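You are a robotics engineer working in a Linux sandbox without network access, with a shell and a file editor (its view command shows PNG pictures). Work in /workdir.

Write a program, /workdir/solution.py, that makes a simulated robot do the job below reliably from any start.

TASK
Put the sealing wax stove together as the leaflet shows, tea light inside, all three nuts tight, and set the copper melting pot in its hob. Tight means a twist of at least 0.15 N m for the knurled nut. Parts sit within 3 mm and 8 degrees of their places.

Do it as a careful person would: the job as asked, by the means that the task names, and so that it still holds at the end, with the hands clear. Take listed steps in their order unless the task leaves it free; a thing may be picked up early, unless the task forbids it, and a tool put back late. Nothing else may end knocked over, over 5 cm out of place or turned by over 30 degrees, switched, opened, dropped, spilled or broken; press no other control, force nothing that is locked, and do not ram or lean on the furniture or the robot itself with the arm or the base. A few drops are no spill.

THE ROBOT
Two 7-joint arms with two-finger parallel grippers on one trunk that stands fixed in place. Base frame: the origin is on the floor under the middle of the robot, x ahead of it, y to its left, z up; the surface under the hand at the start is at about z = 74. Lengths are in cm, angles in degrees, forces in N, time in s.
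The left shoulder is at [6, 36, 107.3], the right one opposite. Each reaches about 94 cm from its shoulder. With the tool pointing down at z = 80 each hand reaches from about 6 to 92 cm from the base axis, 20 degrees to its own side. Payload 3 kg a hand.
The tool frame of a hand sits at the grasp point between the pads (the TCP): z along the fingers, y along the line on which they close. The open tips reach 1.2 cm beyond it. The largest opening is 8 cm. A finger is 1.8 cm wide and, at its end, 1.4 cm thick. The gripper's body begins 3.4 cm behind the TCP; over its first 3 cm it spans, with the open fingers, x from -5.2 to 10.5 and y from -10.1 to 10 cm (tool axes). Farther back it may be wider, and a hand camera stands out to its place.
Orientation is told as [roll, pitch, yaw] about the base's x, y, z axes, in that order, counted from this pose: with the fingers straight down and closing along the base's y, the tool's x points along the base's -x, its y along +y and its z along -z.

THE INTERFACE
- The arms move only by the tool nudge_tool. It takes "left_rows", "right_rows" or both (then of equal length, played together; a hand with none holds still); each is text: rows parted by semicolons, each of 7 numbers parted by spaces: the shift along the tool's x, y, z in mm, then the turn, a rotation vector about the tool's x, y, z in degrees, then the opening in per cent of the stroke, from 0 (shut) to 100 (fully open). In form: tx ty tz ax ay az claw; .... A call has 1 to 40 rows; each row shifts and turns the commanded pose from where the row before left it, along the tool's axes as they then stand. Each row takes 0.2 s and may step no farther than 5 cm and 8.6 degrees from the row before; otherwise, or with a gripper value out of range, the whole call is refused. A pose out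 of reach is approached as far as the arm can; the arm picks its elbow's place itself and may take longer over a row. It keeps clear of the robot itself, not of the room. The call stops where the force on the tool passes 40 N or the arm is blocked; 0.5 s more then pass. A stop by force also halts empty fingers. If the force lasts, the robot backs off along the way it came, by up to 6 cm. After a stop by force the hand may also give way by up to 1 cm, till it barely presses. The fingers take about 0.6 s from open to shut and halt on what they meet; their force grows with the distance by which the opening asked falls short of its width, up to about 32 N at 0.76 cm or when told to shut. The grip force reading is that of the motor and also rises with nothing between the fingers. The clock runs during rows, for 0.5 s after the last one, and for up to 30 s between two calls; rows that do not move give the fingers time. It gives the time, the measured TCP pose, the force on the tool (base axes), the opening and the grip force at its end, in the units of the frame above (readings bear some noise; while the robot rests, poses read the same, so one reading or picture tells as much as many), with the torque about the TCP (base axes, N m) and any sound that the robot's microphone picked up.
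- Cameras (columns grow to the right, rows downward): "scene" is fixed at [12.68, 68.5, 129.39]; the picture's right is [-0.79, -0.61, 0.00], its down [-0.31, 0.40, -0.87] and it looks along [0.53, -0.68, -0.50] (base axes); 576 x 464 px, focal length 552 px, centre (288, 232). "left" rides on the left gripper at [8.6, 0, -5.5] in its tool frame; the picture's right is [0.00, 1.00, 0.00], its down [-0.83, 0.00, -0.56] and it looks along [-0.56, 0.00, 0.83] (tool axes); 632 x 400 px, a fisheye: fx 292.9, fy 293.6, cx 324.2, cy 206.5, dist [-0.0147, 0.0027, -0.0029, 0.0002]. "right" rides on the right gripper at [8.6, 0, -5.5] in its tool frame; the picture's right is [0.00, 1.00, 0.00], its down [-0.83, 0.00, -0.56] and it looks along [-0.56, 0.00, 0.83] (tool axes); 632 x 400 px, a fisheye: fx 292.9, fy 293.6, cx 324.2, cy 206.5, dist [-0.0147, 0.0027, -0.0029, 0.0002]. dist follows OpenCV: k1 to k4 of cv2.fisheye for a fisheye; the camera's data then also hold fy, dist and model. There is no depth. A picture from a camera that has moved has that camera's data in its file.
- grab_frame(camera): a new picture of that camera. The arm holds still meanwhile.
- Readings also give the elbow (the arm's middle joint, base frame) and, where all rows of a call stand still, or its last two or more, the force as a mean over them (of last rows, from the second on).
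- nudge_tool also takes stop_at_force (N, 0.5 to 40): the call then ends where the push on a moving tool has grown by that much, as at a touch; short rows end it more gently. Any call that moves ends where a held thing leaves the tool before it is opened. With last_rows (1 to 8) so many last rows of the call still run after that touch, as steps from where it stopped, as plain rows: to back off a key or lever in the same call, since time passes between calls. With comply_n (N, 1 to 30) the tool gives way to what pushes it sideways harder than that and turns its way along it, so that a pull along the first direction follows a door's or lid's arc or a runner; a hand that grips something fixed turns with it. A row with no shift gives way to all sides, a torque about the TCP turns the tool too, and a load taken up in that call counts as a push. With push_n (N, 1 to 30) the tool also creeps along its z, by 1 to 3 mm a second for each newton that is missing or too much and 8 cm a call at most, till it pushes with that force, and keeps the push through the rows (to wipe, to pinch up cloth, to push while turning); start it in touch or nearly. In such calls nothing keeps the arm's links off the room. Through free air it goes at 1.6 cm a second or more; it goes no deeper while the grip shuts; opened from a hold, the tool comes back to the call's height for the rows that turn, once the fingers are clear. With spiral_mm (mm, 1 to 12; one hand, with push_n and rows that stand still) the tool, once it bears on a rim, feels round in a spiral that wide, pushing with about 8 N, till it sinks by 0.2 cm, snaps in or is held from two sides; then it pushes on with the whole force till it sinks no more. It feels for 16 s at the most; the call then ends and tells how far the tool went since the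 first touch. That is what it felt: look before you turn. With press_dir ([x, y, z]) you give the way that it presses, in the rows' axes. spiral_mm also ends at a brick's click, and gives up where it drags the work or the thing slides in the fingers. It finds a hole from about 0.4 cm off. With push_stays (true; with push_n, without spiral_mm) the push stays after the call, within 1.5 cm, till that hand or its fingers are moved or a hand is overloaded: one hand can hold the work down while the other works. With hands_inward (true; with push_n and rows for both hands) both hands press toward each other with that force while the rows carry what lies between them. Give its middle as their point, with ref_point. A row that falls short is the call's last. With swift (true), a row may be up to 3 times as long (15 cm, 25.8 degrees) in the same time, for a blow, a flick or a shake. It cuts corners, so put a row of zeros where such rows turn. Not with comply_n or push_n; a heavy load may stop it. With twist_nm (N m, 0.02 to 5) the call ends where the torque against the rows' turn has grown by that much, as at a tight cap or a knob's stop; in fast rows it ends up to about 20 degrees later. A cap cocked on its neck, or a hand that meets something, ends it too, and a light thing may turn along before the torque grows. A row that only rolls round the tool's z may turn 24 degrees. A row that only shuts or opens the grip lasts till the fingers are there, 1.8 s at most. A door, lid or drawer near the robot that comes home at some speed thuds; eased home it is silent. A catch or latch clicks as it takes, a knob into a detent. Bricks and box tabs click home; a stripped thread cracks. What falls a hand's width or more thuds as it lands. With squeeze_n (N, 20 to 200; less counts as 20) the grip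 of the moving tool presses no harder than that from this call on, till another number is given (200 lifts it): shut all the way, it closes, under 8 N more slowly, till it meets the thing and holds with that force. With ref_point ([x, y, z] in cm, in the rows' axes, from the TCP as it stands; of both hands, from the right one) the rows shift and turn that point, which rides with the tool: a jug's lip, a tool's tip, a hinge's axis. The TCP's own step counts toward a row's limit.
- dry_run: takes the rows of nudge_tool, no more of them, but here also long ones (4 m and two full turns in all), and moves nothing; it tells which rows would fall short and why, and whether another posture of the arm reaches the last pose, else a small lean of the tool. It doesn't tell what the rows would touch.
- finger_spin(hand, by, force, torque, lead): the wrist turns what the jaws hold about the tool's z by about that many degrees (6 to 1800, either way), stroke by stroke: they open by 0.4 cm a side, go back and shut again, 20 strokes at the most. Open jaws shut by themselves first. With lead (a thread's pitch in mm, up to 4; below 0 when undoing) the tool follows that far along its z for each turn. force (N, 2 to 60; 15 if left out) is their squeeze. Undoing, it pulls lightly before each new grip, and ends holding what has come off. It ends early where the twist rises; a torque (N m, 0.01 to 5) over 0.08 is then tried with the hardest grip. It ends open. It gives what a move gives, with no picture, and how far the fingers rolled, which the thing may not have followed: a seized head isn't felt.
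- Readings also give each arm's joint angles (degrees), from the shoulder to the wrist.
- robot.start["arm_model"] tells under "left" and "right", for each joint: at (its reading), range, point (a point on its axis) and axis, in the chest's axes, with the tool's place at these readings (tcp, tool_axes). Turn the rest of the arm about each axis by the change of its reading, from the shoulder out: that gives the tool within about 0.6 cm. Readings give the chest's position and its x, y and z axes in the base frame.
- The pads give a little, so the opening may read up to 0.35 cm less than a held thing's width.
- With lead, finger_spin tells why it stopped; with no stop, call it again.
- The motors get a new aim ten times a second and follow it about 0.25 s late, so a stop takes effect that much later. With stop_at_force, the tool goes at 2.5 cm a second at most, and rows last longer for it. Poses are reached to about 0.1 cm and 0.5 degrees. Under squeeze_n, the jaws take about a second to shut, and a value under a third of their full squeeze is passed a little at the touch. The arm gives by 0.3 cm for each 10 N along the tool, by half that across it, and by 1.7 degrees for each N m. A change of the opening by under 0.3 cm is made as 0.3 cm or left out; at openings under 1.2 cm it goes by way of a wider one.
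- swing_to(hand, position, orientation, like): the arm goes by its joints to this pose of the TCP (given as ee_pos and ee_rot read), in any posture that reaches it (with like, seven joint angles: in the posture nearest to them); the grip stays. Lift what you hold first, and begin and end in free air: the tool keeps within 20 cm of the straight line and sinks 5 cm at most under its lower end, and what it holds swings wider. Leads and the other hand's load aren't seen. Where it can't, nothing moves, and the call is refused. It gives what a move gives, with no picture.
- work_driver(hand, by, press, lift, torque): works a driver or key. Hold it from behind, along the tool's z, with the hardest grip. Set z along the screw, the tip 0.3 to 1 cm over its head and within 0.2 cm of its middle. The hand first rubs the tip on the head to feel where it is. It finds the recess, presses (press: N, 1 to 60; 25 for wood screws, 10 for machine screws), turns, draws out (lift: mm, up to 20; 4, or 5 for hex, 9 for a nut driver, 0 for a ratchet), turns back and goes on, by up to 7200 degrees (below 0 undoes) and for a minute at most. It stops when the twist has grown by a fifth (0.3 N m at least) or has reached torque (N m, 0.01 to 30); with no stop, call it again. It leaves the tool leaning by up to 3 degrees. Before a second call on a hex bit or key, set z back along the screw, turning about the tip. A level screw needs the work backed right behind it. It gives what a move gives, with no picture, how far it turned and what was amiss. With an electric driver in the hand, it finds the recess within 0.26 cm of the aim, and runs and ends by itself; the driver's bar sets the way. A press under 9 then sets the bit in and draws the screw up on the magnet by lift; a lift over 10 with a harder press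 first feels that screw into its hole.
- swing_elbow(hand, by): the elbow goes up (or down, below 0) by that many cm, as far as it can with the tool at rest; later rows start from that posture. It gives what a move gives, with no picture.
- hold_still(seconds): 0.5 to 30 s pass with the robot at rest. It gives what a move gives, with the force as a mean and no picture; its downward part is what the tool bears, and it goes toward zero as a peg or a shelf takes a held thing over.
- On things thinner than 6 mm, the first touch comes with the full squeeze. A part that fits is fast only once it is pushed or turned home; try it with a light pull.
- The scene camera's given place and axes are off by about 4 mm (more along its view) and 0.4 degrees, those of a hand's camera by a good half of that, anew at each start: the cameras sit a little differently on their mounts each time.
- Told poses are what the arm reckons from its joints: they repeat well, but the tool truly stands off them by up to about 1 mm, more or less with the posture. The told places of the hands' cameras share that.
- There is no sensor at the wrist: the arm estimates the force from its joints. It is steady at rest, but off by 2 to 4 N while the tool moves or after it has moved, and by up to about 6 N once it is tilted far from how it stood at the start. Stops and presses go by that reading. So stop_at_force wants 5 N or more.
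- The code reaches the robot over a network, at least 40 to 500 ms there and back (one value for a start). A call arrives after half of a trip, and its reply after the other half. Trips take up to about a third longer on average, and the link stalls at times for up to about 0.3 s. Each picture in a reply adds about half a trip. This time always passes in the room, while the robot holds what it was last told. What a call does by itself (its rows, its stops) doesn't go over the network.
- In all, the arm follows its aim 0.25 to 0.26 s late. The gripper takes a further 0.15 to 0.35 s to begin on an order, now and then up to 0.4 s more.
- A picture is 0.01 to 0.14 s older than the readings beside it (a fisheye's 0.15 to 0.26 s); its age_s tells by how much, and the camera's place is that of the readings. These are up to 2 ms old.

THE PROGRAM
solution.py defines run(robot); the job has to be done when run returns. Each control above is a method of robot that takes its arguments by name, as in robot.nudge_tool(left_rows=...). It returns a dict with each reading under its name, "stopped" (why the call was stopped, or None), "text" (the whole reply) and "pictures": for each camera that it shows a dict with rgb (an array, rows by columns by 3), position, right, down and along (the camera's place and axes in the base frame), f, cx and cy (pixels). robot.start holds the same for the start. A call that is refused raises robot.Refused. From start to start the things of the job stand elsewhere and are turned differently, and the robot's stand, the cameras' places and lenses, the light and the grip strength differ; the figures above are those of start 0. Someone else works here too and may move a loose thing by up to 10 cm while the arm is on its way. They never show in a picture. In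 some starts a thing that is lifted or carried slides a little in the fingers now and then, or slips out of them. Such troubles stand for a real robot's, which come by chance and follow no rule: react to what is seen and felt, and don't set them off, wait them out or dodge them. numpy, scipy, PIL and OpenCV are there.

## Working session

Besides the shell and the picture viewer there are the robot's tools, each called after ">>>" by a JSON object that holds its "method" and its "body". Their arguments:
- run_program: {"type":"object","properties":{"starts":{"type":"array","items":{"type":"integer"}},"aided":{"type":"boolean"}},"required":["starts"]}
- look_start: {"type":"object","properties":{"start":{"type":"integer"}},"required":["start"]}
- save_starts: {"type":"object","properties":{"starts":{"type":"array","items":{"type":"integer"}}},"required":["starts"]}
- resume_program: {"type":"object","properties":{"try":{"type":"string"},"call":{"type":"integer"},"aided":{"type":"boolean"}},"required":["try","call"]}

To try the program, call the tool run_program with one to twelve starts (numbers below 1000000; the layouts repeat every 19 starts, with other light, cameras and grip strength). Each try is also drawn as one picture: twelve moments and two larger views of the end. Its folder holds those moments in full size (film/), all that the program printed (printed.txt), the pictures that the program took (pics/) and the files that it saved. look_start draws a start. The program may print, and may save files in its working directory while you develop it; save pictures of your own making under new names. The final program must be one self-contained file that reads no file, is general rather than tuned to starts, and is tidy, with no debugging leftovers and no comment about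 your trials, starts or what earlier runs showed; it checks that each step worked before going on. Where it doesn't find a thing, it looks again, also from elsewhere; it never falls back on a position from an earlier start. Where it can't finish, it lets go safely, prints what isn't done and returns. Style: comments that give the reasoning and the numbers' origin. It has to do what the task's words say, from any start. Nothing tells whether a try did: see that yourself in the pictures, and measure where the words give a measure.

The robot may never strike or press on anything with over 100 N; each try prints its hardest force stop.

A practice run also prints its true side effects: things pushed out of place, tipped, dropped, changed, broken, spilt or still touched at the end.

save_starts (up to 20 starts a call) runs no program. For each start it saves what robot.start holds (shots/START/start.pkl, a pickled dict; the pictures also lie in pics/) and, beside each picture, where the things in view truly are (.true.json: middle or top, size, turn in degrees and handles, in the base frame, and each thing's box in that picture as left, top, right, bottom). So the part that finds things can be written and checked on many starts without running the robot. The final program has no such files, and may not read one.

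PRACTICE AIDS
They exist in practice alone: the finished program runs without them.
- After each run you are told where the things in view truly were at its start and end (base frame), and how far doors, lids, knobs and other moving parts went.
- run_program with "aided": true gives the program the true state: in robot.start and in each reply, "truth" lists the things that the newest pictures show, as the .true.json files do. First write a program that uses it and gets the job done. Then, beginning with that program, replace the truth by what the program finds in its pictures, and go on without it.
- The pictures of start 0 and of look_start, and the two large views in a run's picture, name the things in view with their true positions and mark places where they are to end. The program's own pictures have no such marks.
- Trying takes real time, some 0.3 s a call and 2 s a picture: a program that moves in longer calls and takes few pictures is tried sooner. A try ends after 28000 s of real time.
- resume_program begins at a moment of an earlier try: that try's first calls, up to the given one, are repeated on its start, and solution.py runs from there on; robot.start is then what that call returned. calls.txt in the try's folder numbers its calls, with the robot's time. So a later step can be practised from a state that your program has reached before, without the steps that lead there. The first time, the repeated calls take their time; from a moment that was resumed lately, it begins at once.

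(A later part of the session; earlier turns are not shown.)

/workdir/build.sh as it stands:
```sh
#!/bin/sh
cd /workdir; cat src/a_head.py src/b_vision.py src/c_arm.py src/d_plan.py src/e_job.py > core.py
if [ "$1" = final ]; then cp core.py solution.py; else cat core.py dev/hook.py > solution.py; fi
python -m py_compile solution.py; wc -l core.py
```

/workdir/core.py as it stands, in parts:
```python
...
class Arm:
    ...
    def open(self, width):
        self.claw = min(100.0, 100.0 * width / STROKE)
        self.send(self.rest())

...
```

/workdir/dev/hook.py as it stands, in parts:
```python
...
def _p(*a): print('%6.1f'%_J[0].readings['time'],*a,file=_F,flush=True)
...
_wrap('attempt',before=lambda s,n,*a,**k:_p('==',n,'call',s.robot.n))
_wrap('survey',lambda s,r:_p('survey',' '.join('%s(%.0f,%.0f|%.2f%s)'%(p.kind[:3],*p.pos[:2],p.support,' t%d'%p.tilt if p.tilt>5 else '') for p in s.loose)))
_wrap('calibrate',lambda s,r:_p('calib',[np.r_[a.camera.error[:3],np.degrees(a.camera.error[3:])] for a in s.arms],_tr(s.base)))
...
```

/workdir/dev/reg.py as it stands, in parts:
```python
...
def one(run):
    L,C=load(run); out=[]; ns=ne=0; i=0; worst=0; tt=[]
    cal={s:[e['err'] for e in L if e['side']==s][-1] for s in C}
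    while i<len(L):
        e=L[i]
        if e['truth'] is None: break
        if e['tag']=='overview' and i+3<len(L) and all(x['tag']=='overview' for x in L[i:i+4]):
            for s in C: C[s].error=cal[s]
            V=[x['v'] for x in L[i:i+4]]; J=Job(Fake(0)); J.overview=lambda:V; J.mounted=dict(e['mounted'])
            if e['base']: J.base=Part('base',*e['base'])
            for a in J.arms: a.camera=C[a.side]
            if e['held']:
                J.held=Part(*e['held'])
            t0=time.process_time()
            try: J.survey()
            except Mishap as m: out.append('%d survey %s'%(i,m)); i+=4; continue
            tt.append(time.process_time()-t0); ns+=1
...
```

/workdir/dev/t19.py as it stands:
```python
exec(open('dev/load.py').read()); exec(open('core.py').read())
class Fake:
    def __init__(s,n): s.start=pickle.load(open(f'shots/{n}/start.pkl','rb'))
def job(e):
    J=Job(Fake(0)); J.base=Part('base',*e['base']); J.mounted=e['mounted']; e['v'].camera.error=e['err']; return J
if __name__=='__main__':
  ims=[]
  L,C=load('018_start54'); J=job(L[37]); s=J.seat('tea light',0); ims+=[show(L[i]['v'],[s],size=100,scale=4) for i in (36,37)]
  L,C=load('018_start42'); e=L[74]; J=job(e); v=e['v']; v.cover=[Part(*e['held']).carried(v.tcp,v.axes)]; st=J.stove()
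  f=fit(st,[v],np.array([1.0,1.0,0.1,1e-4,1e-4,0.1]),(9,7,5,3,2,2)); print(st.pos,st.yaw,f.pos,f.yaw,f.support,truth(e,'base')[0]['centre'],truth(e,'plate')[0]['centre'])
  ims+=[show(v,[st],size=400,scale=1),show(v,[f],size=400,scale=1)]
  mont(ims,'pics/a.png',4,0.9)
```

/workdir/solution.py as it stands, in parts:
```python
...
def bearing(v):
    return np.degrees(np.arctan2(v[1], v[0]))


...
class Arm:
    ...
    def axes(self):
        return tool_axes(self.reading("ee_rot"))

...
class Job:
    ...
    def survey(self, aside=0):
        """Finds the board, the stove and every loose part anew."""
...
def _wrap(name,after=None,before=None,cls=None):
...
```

>>> {"method": "run_program", "body": {"starts": [10,14,2,18], "aided": true}}

```text
start 10: the program ran to its end; ended at 67 s after 40 calls; force stops 0; side effects: none; picture: runs/022_start10/film.png
truly, at the start (base frame, cm): stove base middle [56.4, -13.2, 79.0], turned -120.0 degrees; tea light middle [65.4, -42.0, 75.7], turned 45.0 degrees; brass pillar middle [71.2, 17.0, 77.2], turned -76.0 degrees; brass pillar middle [56.5, 20.8, 77.2], turned 70.0 degrees; brass pillar middle [62.9, 20.1, 77.2], turned 63.0 degrees; hob plate middle [61.6, 3.7, 76.5], turned -88.0 degrees; copper melting pot middle [59.1, -47.9, 76.2], turned 169.0 degrees; knurled nut middle [72.2, -5.4, 75.6], turned -138.0 degrees; knurled nut middle [56.8, -39.0, 75.6], turned -49.0 degrees; knurled nut middle [68.7, -49.4, 75.6], turned 25.0 degrees; stove work board middle [68.3, -14.0, 75.1], turned -88.0 degrees
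truly, at the end (base frame, cm): stove base middle [56.4, -13.2, 79.0], turned -120.0 degrees; tea light middle [65.4, -42.0, 75.7], turned 45.0 degrees; brass pillar middle [71.2, 17.0, 77.2], turned -76.0 degrees; brass pillar middle [56.5, 20.8, 77.2], turned 70.0 degrees; brass pillar middle [62.9, 20.1, 77.2], turned 63.0 degrees; hob plate middle [61.6, 3.7, 76.5], turned -88.0 degrees; copper melting pot middle [59.1, -47.9, 76.2], turned 169.0 degrees; knurled nut middle [72.2, -5.4, 75.6], turned -138.0 degrees; knurled nut middle [56.8, -39.0, 75.6], turned -49.0 degrees; knurled nut middle [68.7, -49.4, 75.6], turned 25.0 degrees; stove work board middle [68.3, -14.0, 75.1], turned -88.0 degrees; blue tape gun middle [71.3, 60.7, 76.9], turned 5.0 degrees
Traceback (most recent call last):
  File "solution.py", line 1536, in run
    try: _run(_Spy(robot))
         ~~~~^^^^^^^^^^^^^
  File "solution.py", line 1542, in _run
    job.survey(a); _p(a,job.board.centre,bearing(job.board.axes[:,0]),len(job.loose),max(np.linalg.norm(np.fromstring(_tr(p).split('[')[1].split(']')[0],sep=' ')) for p in job.loose if 'err' in _tr(p) and min(np.linalg.norm(t['centre']-p.middle) for t in _T[0])<3))
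    ~~~~~~~~~~^^^
  File "solution.py", line 1501, in g
    if after: after(s,r,*a,**k)
              ~~~~~^^^^^^^^^^^^
TypeError: <lambda>() takes 2 positional arguments but 3 were given

start 14: the program ran to its end; ended at 48 s after 31 calls; force stops 0; side effects: none; picture: runs/022_start14/film.png
truly, at the start (base frame, cm): stove base middle [71.7, -11.8, 79.0], turned 84.0 degrees; tea light middle [55.2, -30.8, 75.7], turned 90.0 degrees; brass pillar middle [65.9, 23.7, 77.2], turned -120.0 degrees; brass pillar middle [74.5, 25.9, 77.2], turned 105.0 degrees; brass pillar middle [63.1, 0.2, 77.2], turned 112.0 degrees; hob plate middle [62.5, 9.3, 76.5], turned -89.0 degrees; copper melting pot middle [72.2, -38.7, 76.2], turned 160.0 degrees; knurled nut middle [78.4, 0.2, 75.6], turned -72.0 degrees; knurled nut middle [57.3, -43.5, 75.6], turned 32.0 degrees; knurled nut middle [69.7, -44.0, 75.6], turned -175.0 degrees; stove work board middle [68.9, -8.6, 75.1], turned -89.0 degrees
truly, at the end (base frame, cm): stove base middle [71.7, -11.8, 79.0], turned 84.0 degrees; tea light middle [55.2, -30.8, 75.7], turned 90.0 degrees; brass pillar middle [65.9, 23.7, 77.2], turned -120.0 degrees; brass pillar middle [74.5, 25.9, 77.2], turned 105.0 degrees; brass pillar middle [63.1, 0.2, 77.2], turned 112.0 degrees; hob plate middle [62.5, 9.3, 76.5], turned -89.0 degrees; copper melting pot middle [72.2, -38.7, 76.2], turned 160.0 degrees; knurled nut middle [78.4, 0.2, 75.6], turned -72.0 degrees; knurled nut middle [57.3, -43.5, 75.6], turned 32.0 degrees; knurled nut middle [69.7, -44.0, 75.6], turned -175.0 degrees; stove work board middle [68.9, -8.6, 75.1], turned -89.0 degrees; stove leaflet middle [100.5, -21.3, 87.3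], turned -95.0 degrees
Traceback (most recent call last):
  File "solution.py", line 1536, in run
    try: _run(_Spy(robot))
         ~~~~^^^^^^^^^^^^^
  File "solution.py", line 1542, in _run
    job.survey(a); _p(a,job.board.centre,bearing(job.board.axes[:,0]),len(job.loose),max(np.linalg.norm(np.fromstring(_tr(p).split('[')[1].split(']')[0],sep=' ')) for p in job.loose if 'err' in _tr(p) and min(np.linalg.norm(t['centre']-p.middle) for t in _T[0])<3))
    ~~~~~~~~~~^^^
  File "solution.py", line 1501, in g
    if after: after(s,r,*a,**k)
              ~~~~~^^^^^^^^^^^^
TypeError: <lambda>() takes 2 positional arguments but 3 were given

start 2: the program ran to its end; ended at 50 s after 38 calls; force stops 0; side effects: none; picture: runs/022_start2/film.png
truly, at the start (base frame, cm): stove base middle [65.5, 5.6, 79.0], turned 50.0 degrees; tea light middle [71.7, -30.3, 75.7], turned 9.0 degrees; brass pillar middle [57.6, 30.2, 76.3], turned -99.0 degrees; brass pillar middle [81.6, 5.7, 77.2], turned -96.0 degrees; brass pillar middle [68.1, 40.2, 77.2], turned 103.0 degrees; hob plate middle [68.0, 22.0, 76.5], turned -90.0 degrees; copper melting pot middle [78.0, -16.7, 76.2], turned 76.0 degrees; knurled nut middle [82.6, -10.3, 75.6], turned -81.0 degrees; knurled nut middle [81.0, -22.7, 75.6], turned -136.0 degrees; knurled nut middle [67.4, -17.3, 75.6], turned -147.0 degrees
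truly, at the end (base frame, cm): stove base middle [65.5, 5.6, 79.0], turned 50.0 degrees; tea light middle [71.7, -30.3, 75.7], turned 9.0 degrees; brass pillar middle [57.6, 30.2, 76.3], turned -99.0 degrees; brass pillar middle [81.6, 5.7, 77.2], turned -96.0 degrees; brass pillar middle [68.1, 40.2, 77.2], turned 103.0 degrees; hob plate middle [68.0, 22.0, 76.5], turned -90.0 degrees; copper melting pot middle [78.0, -16.7, 76.2], turned 76.0 degrees; knurled nut middle [82.6, -10.3, 75.6], turned -81.0 degrees; knurled nut middle [81.0, -22.7, 75.6], turned -136.0 degrees; knurled nut middle [67.4, -17.3, 75.6], turned -147.0 degrees; stove work board middle [74.0, 4.0, 75.1], turned -90.0 degrees; stove leaflet middle [103.2, 11.0, 87.3], turned -99.0 degrees
Traceback (most recent call last):
  File "solution.py", line 1536, in run
    try: _run(_Spy(robot))
         ~~~~^^^^^^^^^^^^^
  File "solution.py", line 1542, in _run
    job.survey(a); _p(a,job.board.centre,bearing(job.board.axes[:,0]),len(job.loose),max(np.linalg.norm(np.fromstring(_tr(p).split('[')[1].split(']')[0],sep=' ')) for p in job.loose if 'err' in _tr(p) and min(np.linalg.norm(t['centre']-p.middle) for t in _T[0])<3))
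    ~~~~~~~~~~^^^
  File "solution.py", line 1501, in g
    if after: after(s,r,*a,**k)
              ~~~~~^^^^^^^^^^^^
TypeError: <lambda>() takes 2 positional arguments but 3 were given

start 18: the program ran to its end; ended at 55 s after 30 calls; force stops 0; side effects: none; picture: runs/022_start18/film.png
truly, at the start (base frame, cm): stove base middle [76.0, -9.6, 79.0], turned -164.0 degrees; tea light middle [75.4, -36.0, 75.7], turned 102.0 degrees; brass pillar middle [51.3, 17.9, 76.3], turned -53.0 degrees; brass pillar middle [80.1, 6.9, 77.2], turned 95.0 degrees; brass pillar middle [67.3, 26.3, 77.2], turned 110.0 degrees; hob plate middle [63.1, 10.0, 76.5], turned -90.0 degrees; copper melting pot middle [62.2, -24.4, 76.2], turned 58.0 degrees; knurled nut middle [53.5, 3.1, 74.9], turned 14.0 degrees; knurled nut middle [73.7, -28.6, 75.6], turned -36.0 degrees; knurled nut middle [56.2, -34.3, 75.6], turned -172.0 degrees; stove work board middle [69.2, -8.0, 75.1], turned -90.0 degrees
truly, at the end (base frame, cm): stove base middle [76.0, -9.6, 79.0], turned -164.0 degrees; tea light middle [75.4, -36.0, 75.7], turned 102.0 degrees; brass pillar middle [51.3, 17.9, 76.3], turned -53.0 degrees; brass pillar middle [80.1, 6.9, 77.2], turned 95.0 degrees; brass pillar middle [67.3, 26.3, 77.2], turned 110.0 degrees; hob plate middle [63.1, 10.0, 76.5], turned -90.0 degrees; copper melting pot middle [62.2, -24.4, 76.2], turned 58.0 degrees; knurled nut middle [53.5, 3.1, 74.9], turned 14.0 degrees; knurled nut middle [73.7, -28.6, 75.6], turned -36.0 degrees; knurled nut middle [56.2, -34.3, 75.6], turned -172.0 degrees; stove work board middle [69.2, -8.0, 75.1], turned -90.0 degrees; stove leaflet middle [96.6, 6.8, 87.3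], turned -88.0 degrees
Traceback (most recent call last):
  File "solution.py", line 1536, in run
    try: _run(_Spy(robot))
         ~~~~^^^^^^^^^^^^^
  File "solution.py", line 1542, in _run
    job.survey(a); _p(a,job.board.centre,bearing(job.board.axes[:,0]),len(job.loose),max(np.linalg.norm(np.fromstring(_tr(p).split('[')[1].split(']')[0],sep=' ')) for p in job.loose if 'err' in _tr(p) and min(np.linalg.norm(t['centre']-p.middle) for t in _T[0])<3))
    ~~~~~~~~~~^^^
  File "solution.py", line 1501, in g
    if after: after(s,r,*a,**k)
              ~~~~~^^^^^^^^^^^^
TypeError: <lambda>() takes 2 positional arguments but 3 were given
```

```bash
cd /workdir && for s in 10 14 2 18; do grep -v -e elbow -e calib runs/022_start$s/trace.txt | cut -c1-190; done
```

```text
(no output)
```

```bash
cd /workdir && sed -i "s/_wrap('survey',lambda s,r:/_wrap('survey',lambda s,r,*a:/" dev/hook.py && sed -i 's/J.overview=lambda:V/J.overview=lambda a:V/' dev/reg.py && python dev/reg.py '022_*' && ./build.sh && cat >> solution.py <<'EOF'
def _run(robot):
    job=Job(robot)
    for a in (0,1,-1,0.5):
        job.survey(a); _p(a,job.board.centre,bearing(job.board.axes[:,0]),len(job.loose))
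EOF
```

```text
multiprocessing.pool.RemoteTraceback: 
"""
Traceback (most recent call last):
  File "/workdir/dev/reg.py", line 26, in one
    try: J.survey()
         ~~~~~~~~^^
  File "<string>", line 904, in survey
  File "<string>", line 945, in calibrate
  File "<string>", line 861, in use
  File "<string>", line 649, in travel
  File "<string>", line 619, in move
  File "<string>", line 591, in send
AttributeError: 'Fake' object has no attribute 'nudge_tool'
"""

The above exception was the direct cause of the following exception:

Traceback (most recent call last):
  File "/workdir/dev/reg.py", line 54, in <module>
    for r in P.imap(one,runs):
             ~~~~~~^^^^^^^^^^
AttributeError: 'Fake' object has no attribute 'nudge_tool'
```

>>> {"method": "run_program", "body": {"starts": [10,2], "aided": true}}

```text
start 10: the program ran to its end; ended at 67 s after 40 calls; force stops 0; side effects: none; picture: runs/023_start10/film.png
truly, at the start (base frame, cm): stove base middle [56.4, -13.2, 79.0], turned -120.0 degrees; tea light middle [65.4, -42.0, 75.7], turned 45.0 degrees; brass pillar middle [71.2, 17.0, 77.2], turned -76.0 degrees; brass pillar middle [56.5, 20.8, 77.2], turned 70.0 degrees; brass pillar middle [62.9, 20.1, 77.2], turned 63.0 degrees; hob plate middle [61.6, 3.7, 76.5], turned -88.0 degrees; copper melting pot middle [59.1, -47.9, 76.2], turned 169.0 degrees; knurled nut middle [72.2, -5.4, 75.6], turned -138.0 degrees; knurled nut middle [56.8, -39.0, 75.6], turned -49.0 degrees; knurled nut middle [68.7, -49.4, 75.6], turned 25.0 degrees; stove work board middle [68.3, -14.0, 75.1], turned -88.0 degrees
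truly, at the end (base frame, cm): stove base middle [56.4, -13.2, 79.0], turned -120.0 degrees; tea light middle [65.4, -42.0, 75.7], turned 45.0 degrees; brass pillar middle [71.2, 17.0, 77.2], turned -76.0 degrees; brass pillar middle [56.5, 20.8, 77.2], turned 70.0 degrees; brass pillar middle [62.9, 20.1, 77.2], turned 63.0 degrees; hob plate middle [61.6, 3.7, 76.5], turned -88.0 degrees; copper melting pot middle [59.1, -47.9, 76.2], turned 169.0 degrees; knurled nut middle [72.2, -5.4, 75.6], turned -138.0 degrees; knurled nut middle [56.8, -39.0, 75.6], turned -49.0 degrees; knurled nut middle [68.7, -49.4, 75.6], turned 25.0 degrees; stove work board middle [68.3, -14.0, 75.1], turned -88.0 degrees; blue tape gun middle [71.3, 60.7, 76.9], turned 5.0 degrees
Traceback (most recent call last):
  File "solution.py", line 1536, in run
    try: _run(_Spy(robot))
         ~~~~^^^^^^^^^^^^^
  File "solution.py", line 1542, in _run
    job.survey(a); _p(a,job.board.centre,bearing(job.board.axes[:,0]),len(job.loose),max(np.linalg.norm(np.fromstring(_tr(p).split('[')[1].split(']')[0],sep=' ')) for p in job.loose if 'err' in _tr(p) and min(np.linalg.norm(t['centre']-p.middle) for t in _T[0])<3))
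    ~~~~~~~~~~^^^
  File "solution.py", line 1501, in g
    if after: after(s,r,*a,**k)
              ~~~~~^^^^^^^^^^^^
TypeError: <lambda>() takes 2 positional arguments but 3 were given

start 2: the program ran to its end; ended at 51 s after 39 calls; force stops 0; side effects: none; picture: runs/023_start2/film.png
truly, at the start (base frame, cm): stove base middle [65.5, 5.6, 79.0], turned 50.0 degrees; tea light middle [71.7, -30.3, 75.7], turned 9.0 degrees; brass pillar middle [57.6, 30.2, 76.3], turned -99.0 degrees; brass pillar middle [81.6, 5.7, 77.2], turned -96.0 degrees; brass pillar middle [68.1, 40.2, 77.2], turned 103.0 degrees; hob plate middle [68.0, 22.0, 76.5], turned -90.0 degrees; copper melting pot middle [78.0, -16.7, 76.2], turned 76.0 degrees; knurled nut middle [82.6, -10.3, 75.6], turned -81.0 degrees; knurled nut middle [81.0, -22.7, 75.6], turned -136.0 degrees; knurled nut middle [67.4, -17.3, 75.6], turned -147.0 degrees
truly, at the end (base frame, cm): stove base middle [65.5, 5.6, 79.0], turned 50.0 degrees; tea light middle [71.7, -30.3, 75.7], turned 9.0 degrees; brass pillar middle [57.6, 30.2, 76.3], turned -99.0 degrees; brass pillar middle [81.6, 5.7, 77.2], turned -96.0 degrees; brass pillar middle [68.1, 40.2, 77.2], turned 103.0 degrees; hob plate middle [68.0, 22.0, 76.5], turned -90.0 degrees; copper melting pot middle [78.0, -16.7, 76.2], turned 76.0 degrees; knurled nut middle [82.6, -10.3, 75.6], turned -81.0 degrees; knurled nut middle [81.0, -22.7, 75.6], turned -136.0 degrees; knurled nut middle [67.4, -17.3, 75.6], turned -147.0 degrees; stove work board middle [74.0, 4.0, 75.1], turned -90.0 degrees; stove leaflet middle [103.2, 11.0, 87.3], turned -99.0 degrees
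Traceback (most recent call last):
  File "solution.py", line 1536, in run
    try: _run(_Spy(robot))
         ~~~~^^^^^^^^^^^^^
  File "solution.py", line 1542, in _run
    job.survey(a); _p(a,job.board.centre,bearing(job.board.axes[:,0]),len(job.loose),max(np.linalg.norm(np.fromstring(_tr(p).split('[')[1].split(']')[0],sep=' ')) for p in job.loose if 'err' in _tr(p) and min(np.linalg.norm(t['centre']-p.middle) for t in _T[0])<3))
    ~~~~~~~~~~^^^
  File "solution.py", line 1501, in g
    if after: after(s,r,*a,**k)
              ~~~~~^^^^^^^^^^^^
TypeError: <lambda>() takes 2 positional arguments but 3 were given
```

```bash
cd /workdir && for s in 10 2; do grep -v -e elbow -e calib runs/023_start$s/trace.txt | cut -c1-190; done
```

```text
(no output)
```

```bash
cd /workdir; sed -i 's/J.overview=lambda a:V;/J.overview=lambda a:V; J.calibrate=lambda:None;/' dev/reg.py; ./build.sh; cat >> solution.py <<'EOF'
def _run(robot):
    job=Job(robot)
    for a in (0,1,-1,0.5):
        job.survey(a); _p(a,job.board.centre,bearing(job.board.axes[:,0]),len(job.loose))
EOF
tail -5 solution.py; grep -c "_wrap('survey',lambda s,r,\*a" solution.py; python dev/reg.py '022_*' 2>&1 | tail -5
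```

```text
1450 core.py
    finally: pickle.dump(_LOG,open('log.pkl','wb')); pickle.dump(_E,open('arms.pkl','wb'))
def _run(robot):
    job=Job(robot)
    for a in (0,1,-1,0.5):
        job.survey(a); _p(a,job.board.centre,bearing(job.board.axes[:,0]),len(job.loose))
1
022_start10 1 0 17s 0 survey pot [ 58.99 -48.29  77.26] sup 0.92 tilt 173 err 1.1 dt 173; 0 survey misses pillar
022_start14 1 0 14s 
022_start18 1 0 14s 0 survey misses pillar
022_start2 1 0 15s 0 survey pillar [68.58 40.3  76.3 ] sup 0.52 tilt 0 err 1.0 dt 0; 0 survey misses pillar
```

>>> {"method": "run_program", "body": {"starts": [10,2], "aided": true}}

```text
start 10: the program ran to its end; ended at 145 s after 63 calls; force stops 0; side effects: none; picture: runs/024_start10/film.png
truly, at the start (base frame, cm): stove base middle [56.4, -13.2, 79.0], turned -120.0 degrees; tea light middle [65.4, -42.0, 75.7], turned 45.0 degrees; brass pillar middle [71.2, 17.0, 77.2], turned -76.0 degrees; brass pillar middle [56.5, 20.8, 77.2], turned 70.0 degrees; brass pillar middle [62.9, 20.1, 77.2], turned 63.0 degrees; hob plate middle [61.6, 3.7, 76.5], turned -88.0 degrees; copper melting pot middle [59.1, -47.9, 76.2], turned 169.0 degrees; knurled nut middle [72.2, -5.4, 75.6], turned -138.0 degrees; knurled nut middle [56.8, -39.0, 75.6], turned -49.0 degrees; knurled nut middle [68.7, -49.4, 75.6], turned 25.0 degrees; stove work board middle [68.3, -14.0, 75.1], turned -88.0 degrees
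truly, at the end (base frame, cm): stove base middle [56.4, -13.2, 79.0], turned -120.0 degrees; tea light middle [65.4, -42.0, 75.7], turned 45.0 degrees; brass pillar middle [71.2, 17.0, 77.2], turned -76.0 degrees; brass pillar middle [56.5, 20.8, 77.2], turned 70.0 degrees; brass pillar middle [62.9, 20.1, 77.2], turned 63.0 degrees; hob plate middle [61.6, 3.7, 76.5], turned -88.0 degrees; copper melting pot middle [59.1, -47.9, 76.2], turned 169.0 degrees; knurled nut middle [72.2, -5.4, 75.6], turned -138.0 degrees; knurled nut middle [56.8, -39.0, 75.6], turned -49.0 degrees; knurled nut middle [68.7, -49.4, 75.6], turned 25.0 degrees; stove work board middle [68.3, -14.0, 75.1], turned -88.0 degrees

start 2: the program ran to its end; ended at 134 s after 63 calls; force stops 0; side effects: none; picture: runs/024_start2/film.png
truly, at the start (base frame, cm): stove base middle [65.5, 5.6, 79.0], turned 50.0 degrees; tea light middle [71.7, -30.3, 75.7], turned 9.0 degrees; brass pillar middle [57.6, 30.2, 76.3], turned -99.0 degrees; brass pillar middle [81.6, 5.7, 77.2], turned -96.0 degrees; brass pillar middle [68.1, 40.2, 77.2], turned 103.0 degrees; hob plate middle [68.0, 22.0, 76.5], turned -90.0 degrees; copper melting pot middle [78.0, -16.7, 76.2], turned 76.0 degrees; knurled nut middle [82.6, -10.3, 75.6], turned -81.0 degrees; knurled nut middle [81.0, -22.7, 75.6], turned -136.0 degrees; knurled nut middle [67.4, -17.3, 75.6], turned -147.0 degrees
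truly, at the end (base frame, cm): stove base middle [65.5, 5.6, 79.0], turned 50.0 degrees; tea light middle [71.7, -30.3, 75.7], turned 9.0 degrees; brass pillar middle [57.6, 30.2, 76.3], turned -99.0 degrees; brass pillar middle [81.6, 5.7, 77.2], turned -96.0 degrees; brass pillar middle [68.1, 40.2, 77.2], turned 103.0 degrees; hob plate middle [68.0, 22.0, 76.5], turned -90.0 degrees; copper melting pot middle [78.0, -16.7, 76.2], turned 76.0 degrees; knurled nut middle [82.6, -10.3, 75.6], turned -81.0 degrees; knurled nut middle [81.0, -22.7, 75.6], turned -136.0 degrees; knurled nut middle [67.4, -17.3, 75.6], turned -147.0 degrees; stove work board middle [74.0, 4.0, 75.1], turned -90.0 degrees
```

```bash
cd /workdir && for s in 10 2; do grep -v -e elbow -e calib runs/024_start$s/trace.txt | cut -c1-190; done
```

```text
  64.0 survey pla(62,4|0.91) tea(65,-42|0.95) pot(59,-48|0.85) nut(72,-5|0.83) nut(57,-39|0.83) pil(63,20|0.86) pil(56,21|0.82) nut(69,-49|0.74) pil(71,17|0.80)
  64.0 0 [ 68.16 -14.01   0.  ] 2.270449638366699 9
  91.2 survey pla(62,4|0.87) tea(65,-42|0.93) pot(59,-48|0.83) nut(57,-39|0.94) nut(72,-5|0.85) nut(69,-49|0.74) pil(71,17|0.83) pil(63,20|0.76) pil(56,21|0.76)
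  91.2 1 [ 68.26 -14.04   0.  ] 2.14758563041687 9
 118.0 survey pla(62,4|0.91) tea(65,-42|0.95) pot(59,-48|0.93) pil(56,21|0.86) nut(72,-5|0.82) pil(71,17|0.87) pil(63,20|0.82) nut(57,-39|0.80) nut(69,-49|0.70)
 118.0 -1 [ 68.18 -14.01   0.  ] 2.066477060317993 9
 144.4 survey pla(62,4|0.89) tea(65,-42|0.93) pot(59,-48|0.87) nut(57,-39|0.94) nut(72,-5|0.82) nut(69,-49|0.80) pil(56,21|0.78) pil(71,17|0.83) pil(63,20|0.79)
 144.4 0.5 [ 68.21 -14.     0.  ] 2.223961114883423 9
  49.9 survey pla(68,22|0.81) tea(72,-30|0.96) pot(78,-17|0.93) nut(67,-17|0.91) pil(57,30|0.81) nut(81,-23|0.75) nut(82,-10|0.71) pil(81,6|0.79) pil(68,40|0.77)
  49.9 0 [73.62  4.    0.  ] 0.0 9
  84.3 survey pla(68,22|0.85) tea(72,-30|0.95) pot(78,-17|0.77) nut(67,-17|0.96) nut(81,-23|0.93) pil(81,6|0.82) pil(58,30|0.79) nut(82,-10|0.69) pil(68,40|0.75)
  84.3 1 [73.69  3.96  0.  ] 0.2546462416648865 9
 107.5 survey pla(68,22|0.85) tea(72,-30|0.95) pot(78,-17|0.89) nut(82,-10|0.87) nut(67,-17|0.89) pil(58,30|0.86) nut(81,-23|0.78) pil(68,40|0.84) pil(81,6|0.78)
 107.5 -1 [73.62  4.    0.  ] 0.0 9
 133.7 survey pla(68,22|0.85) tea(72,-30|0.95) pot(78,-17|0.93) nut(67,-17|0.91) nut(82,-10|0.80) nut(81,-23|0.78) pil(81,6|0.80) pil(57,30|0.75) pil(68,40|0.79)
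 133.7 0.5 [73.62  4.    0.  ] 0.0 9
```

```bash
cd /workdir && cat build.sh && ./build.sh final; echo rc=$?; wc -l solution.py core.py; cmp solution.py core.py && echo same; python3 -c "import ast;ast.parse(open('solution.py').read());print('ok')"
```

```text
#!/bin/sh
cd /workdir; cat src/a_head.py src/b_vision.py src/c_arm.py src/d_plan.py src/e_job.py > core.py
if [ "$1" = final ]; then cp core.py solution.py; else cat core.py dev/hook.py > solution.py; fi
python -m py_compile solution.py; wc -l core.py
1450 core.py
rc=0
  1450 solution.py
  1450 core.py
  2900 total
same
ok
```

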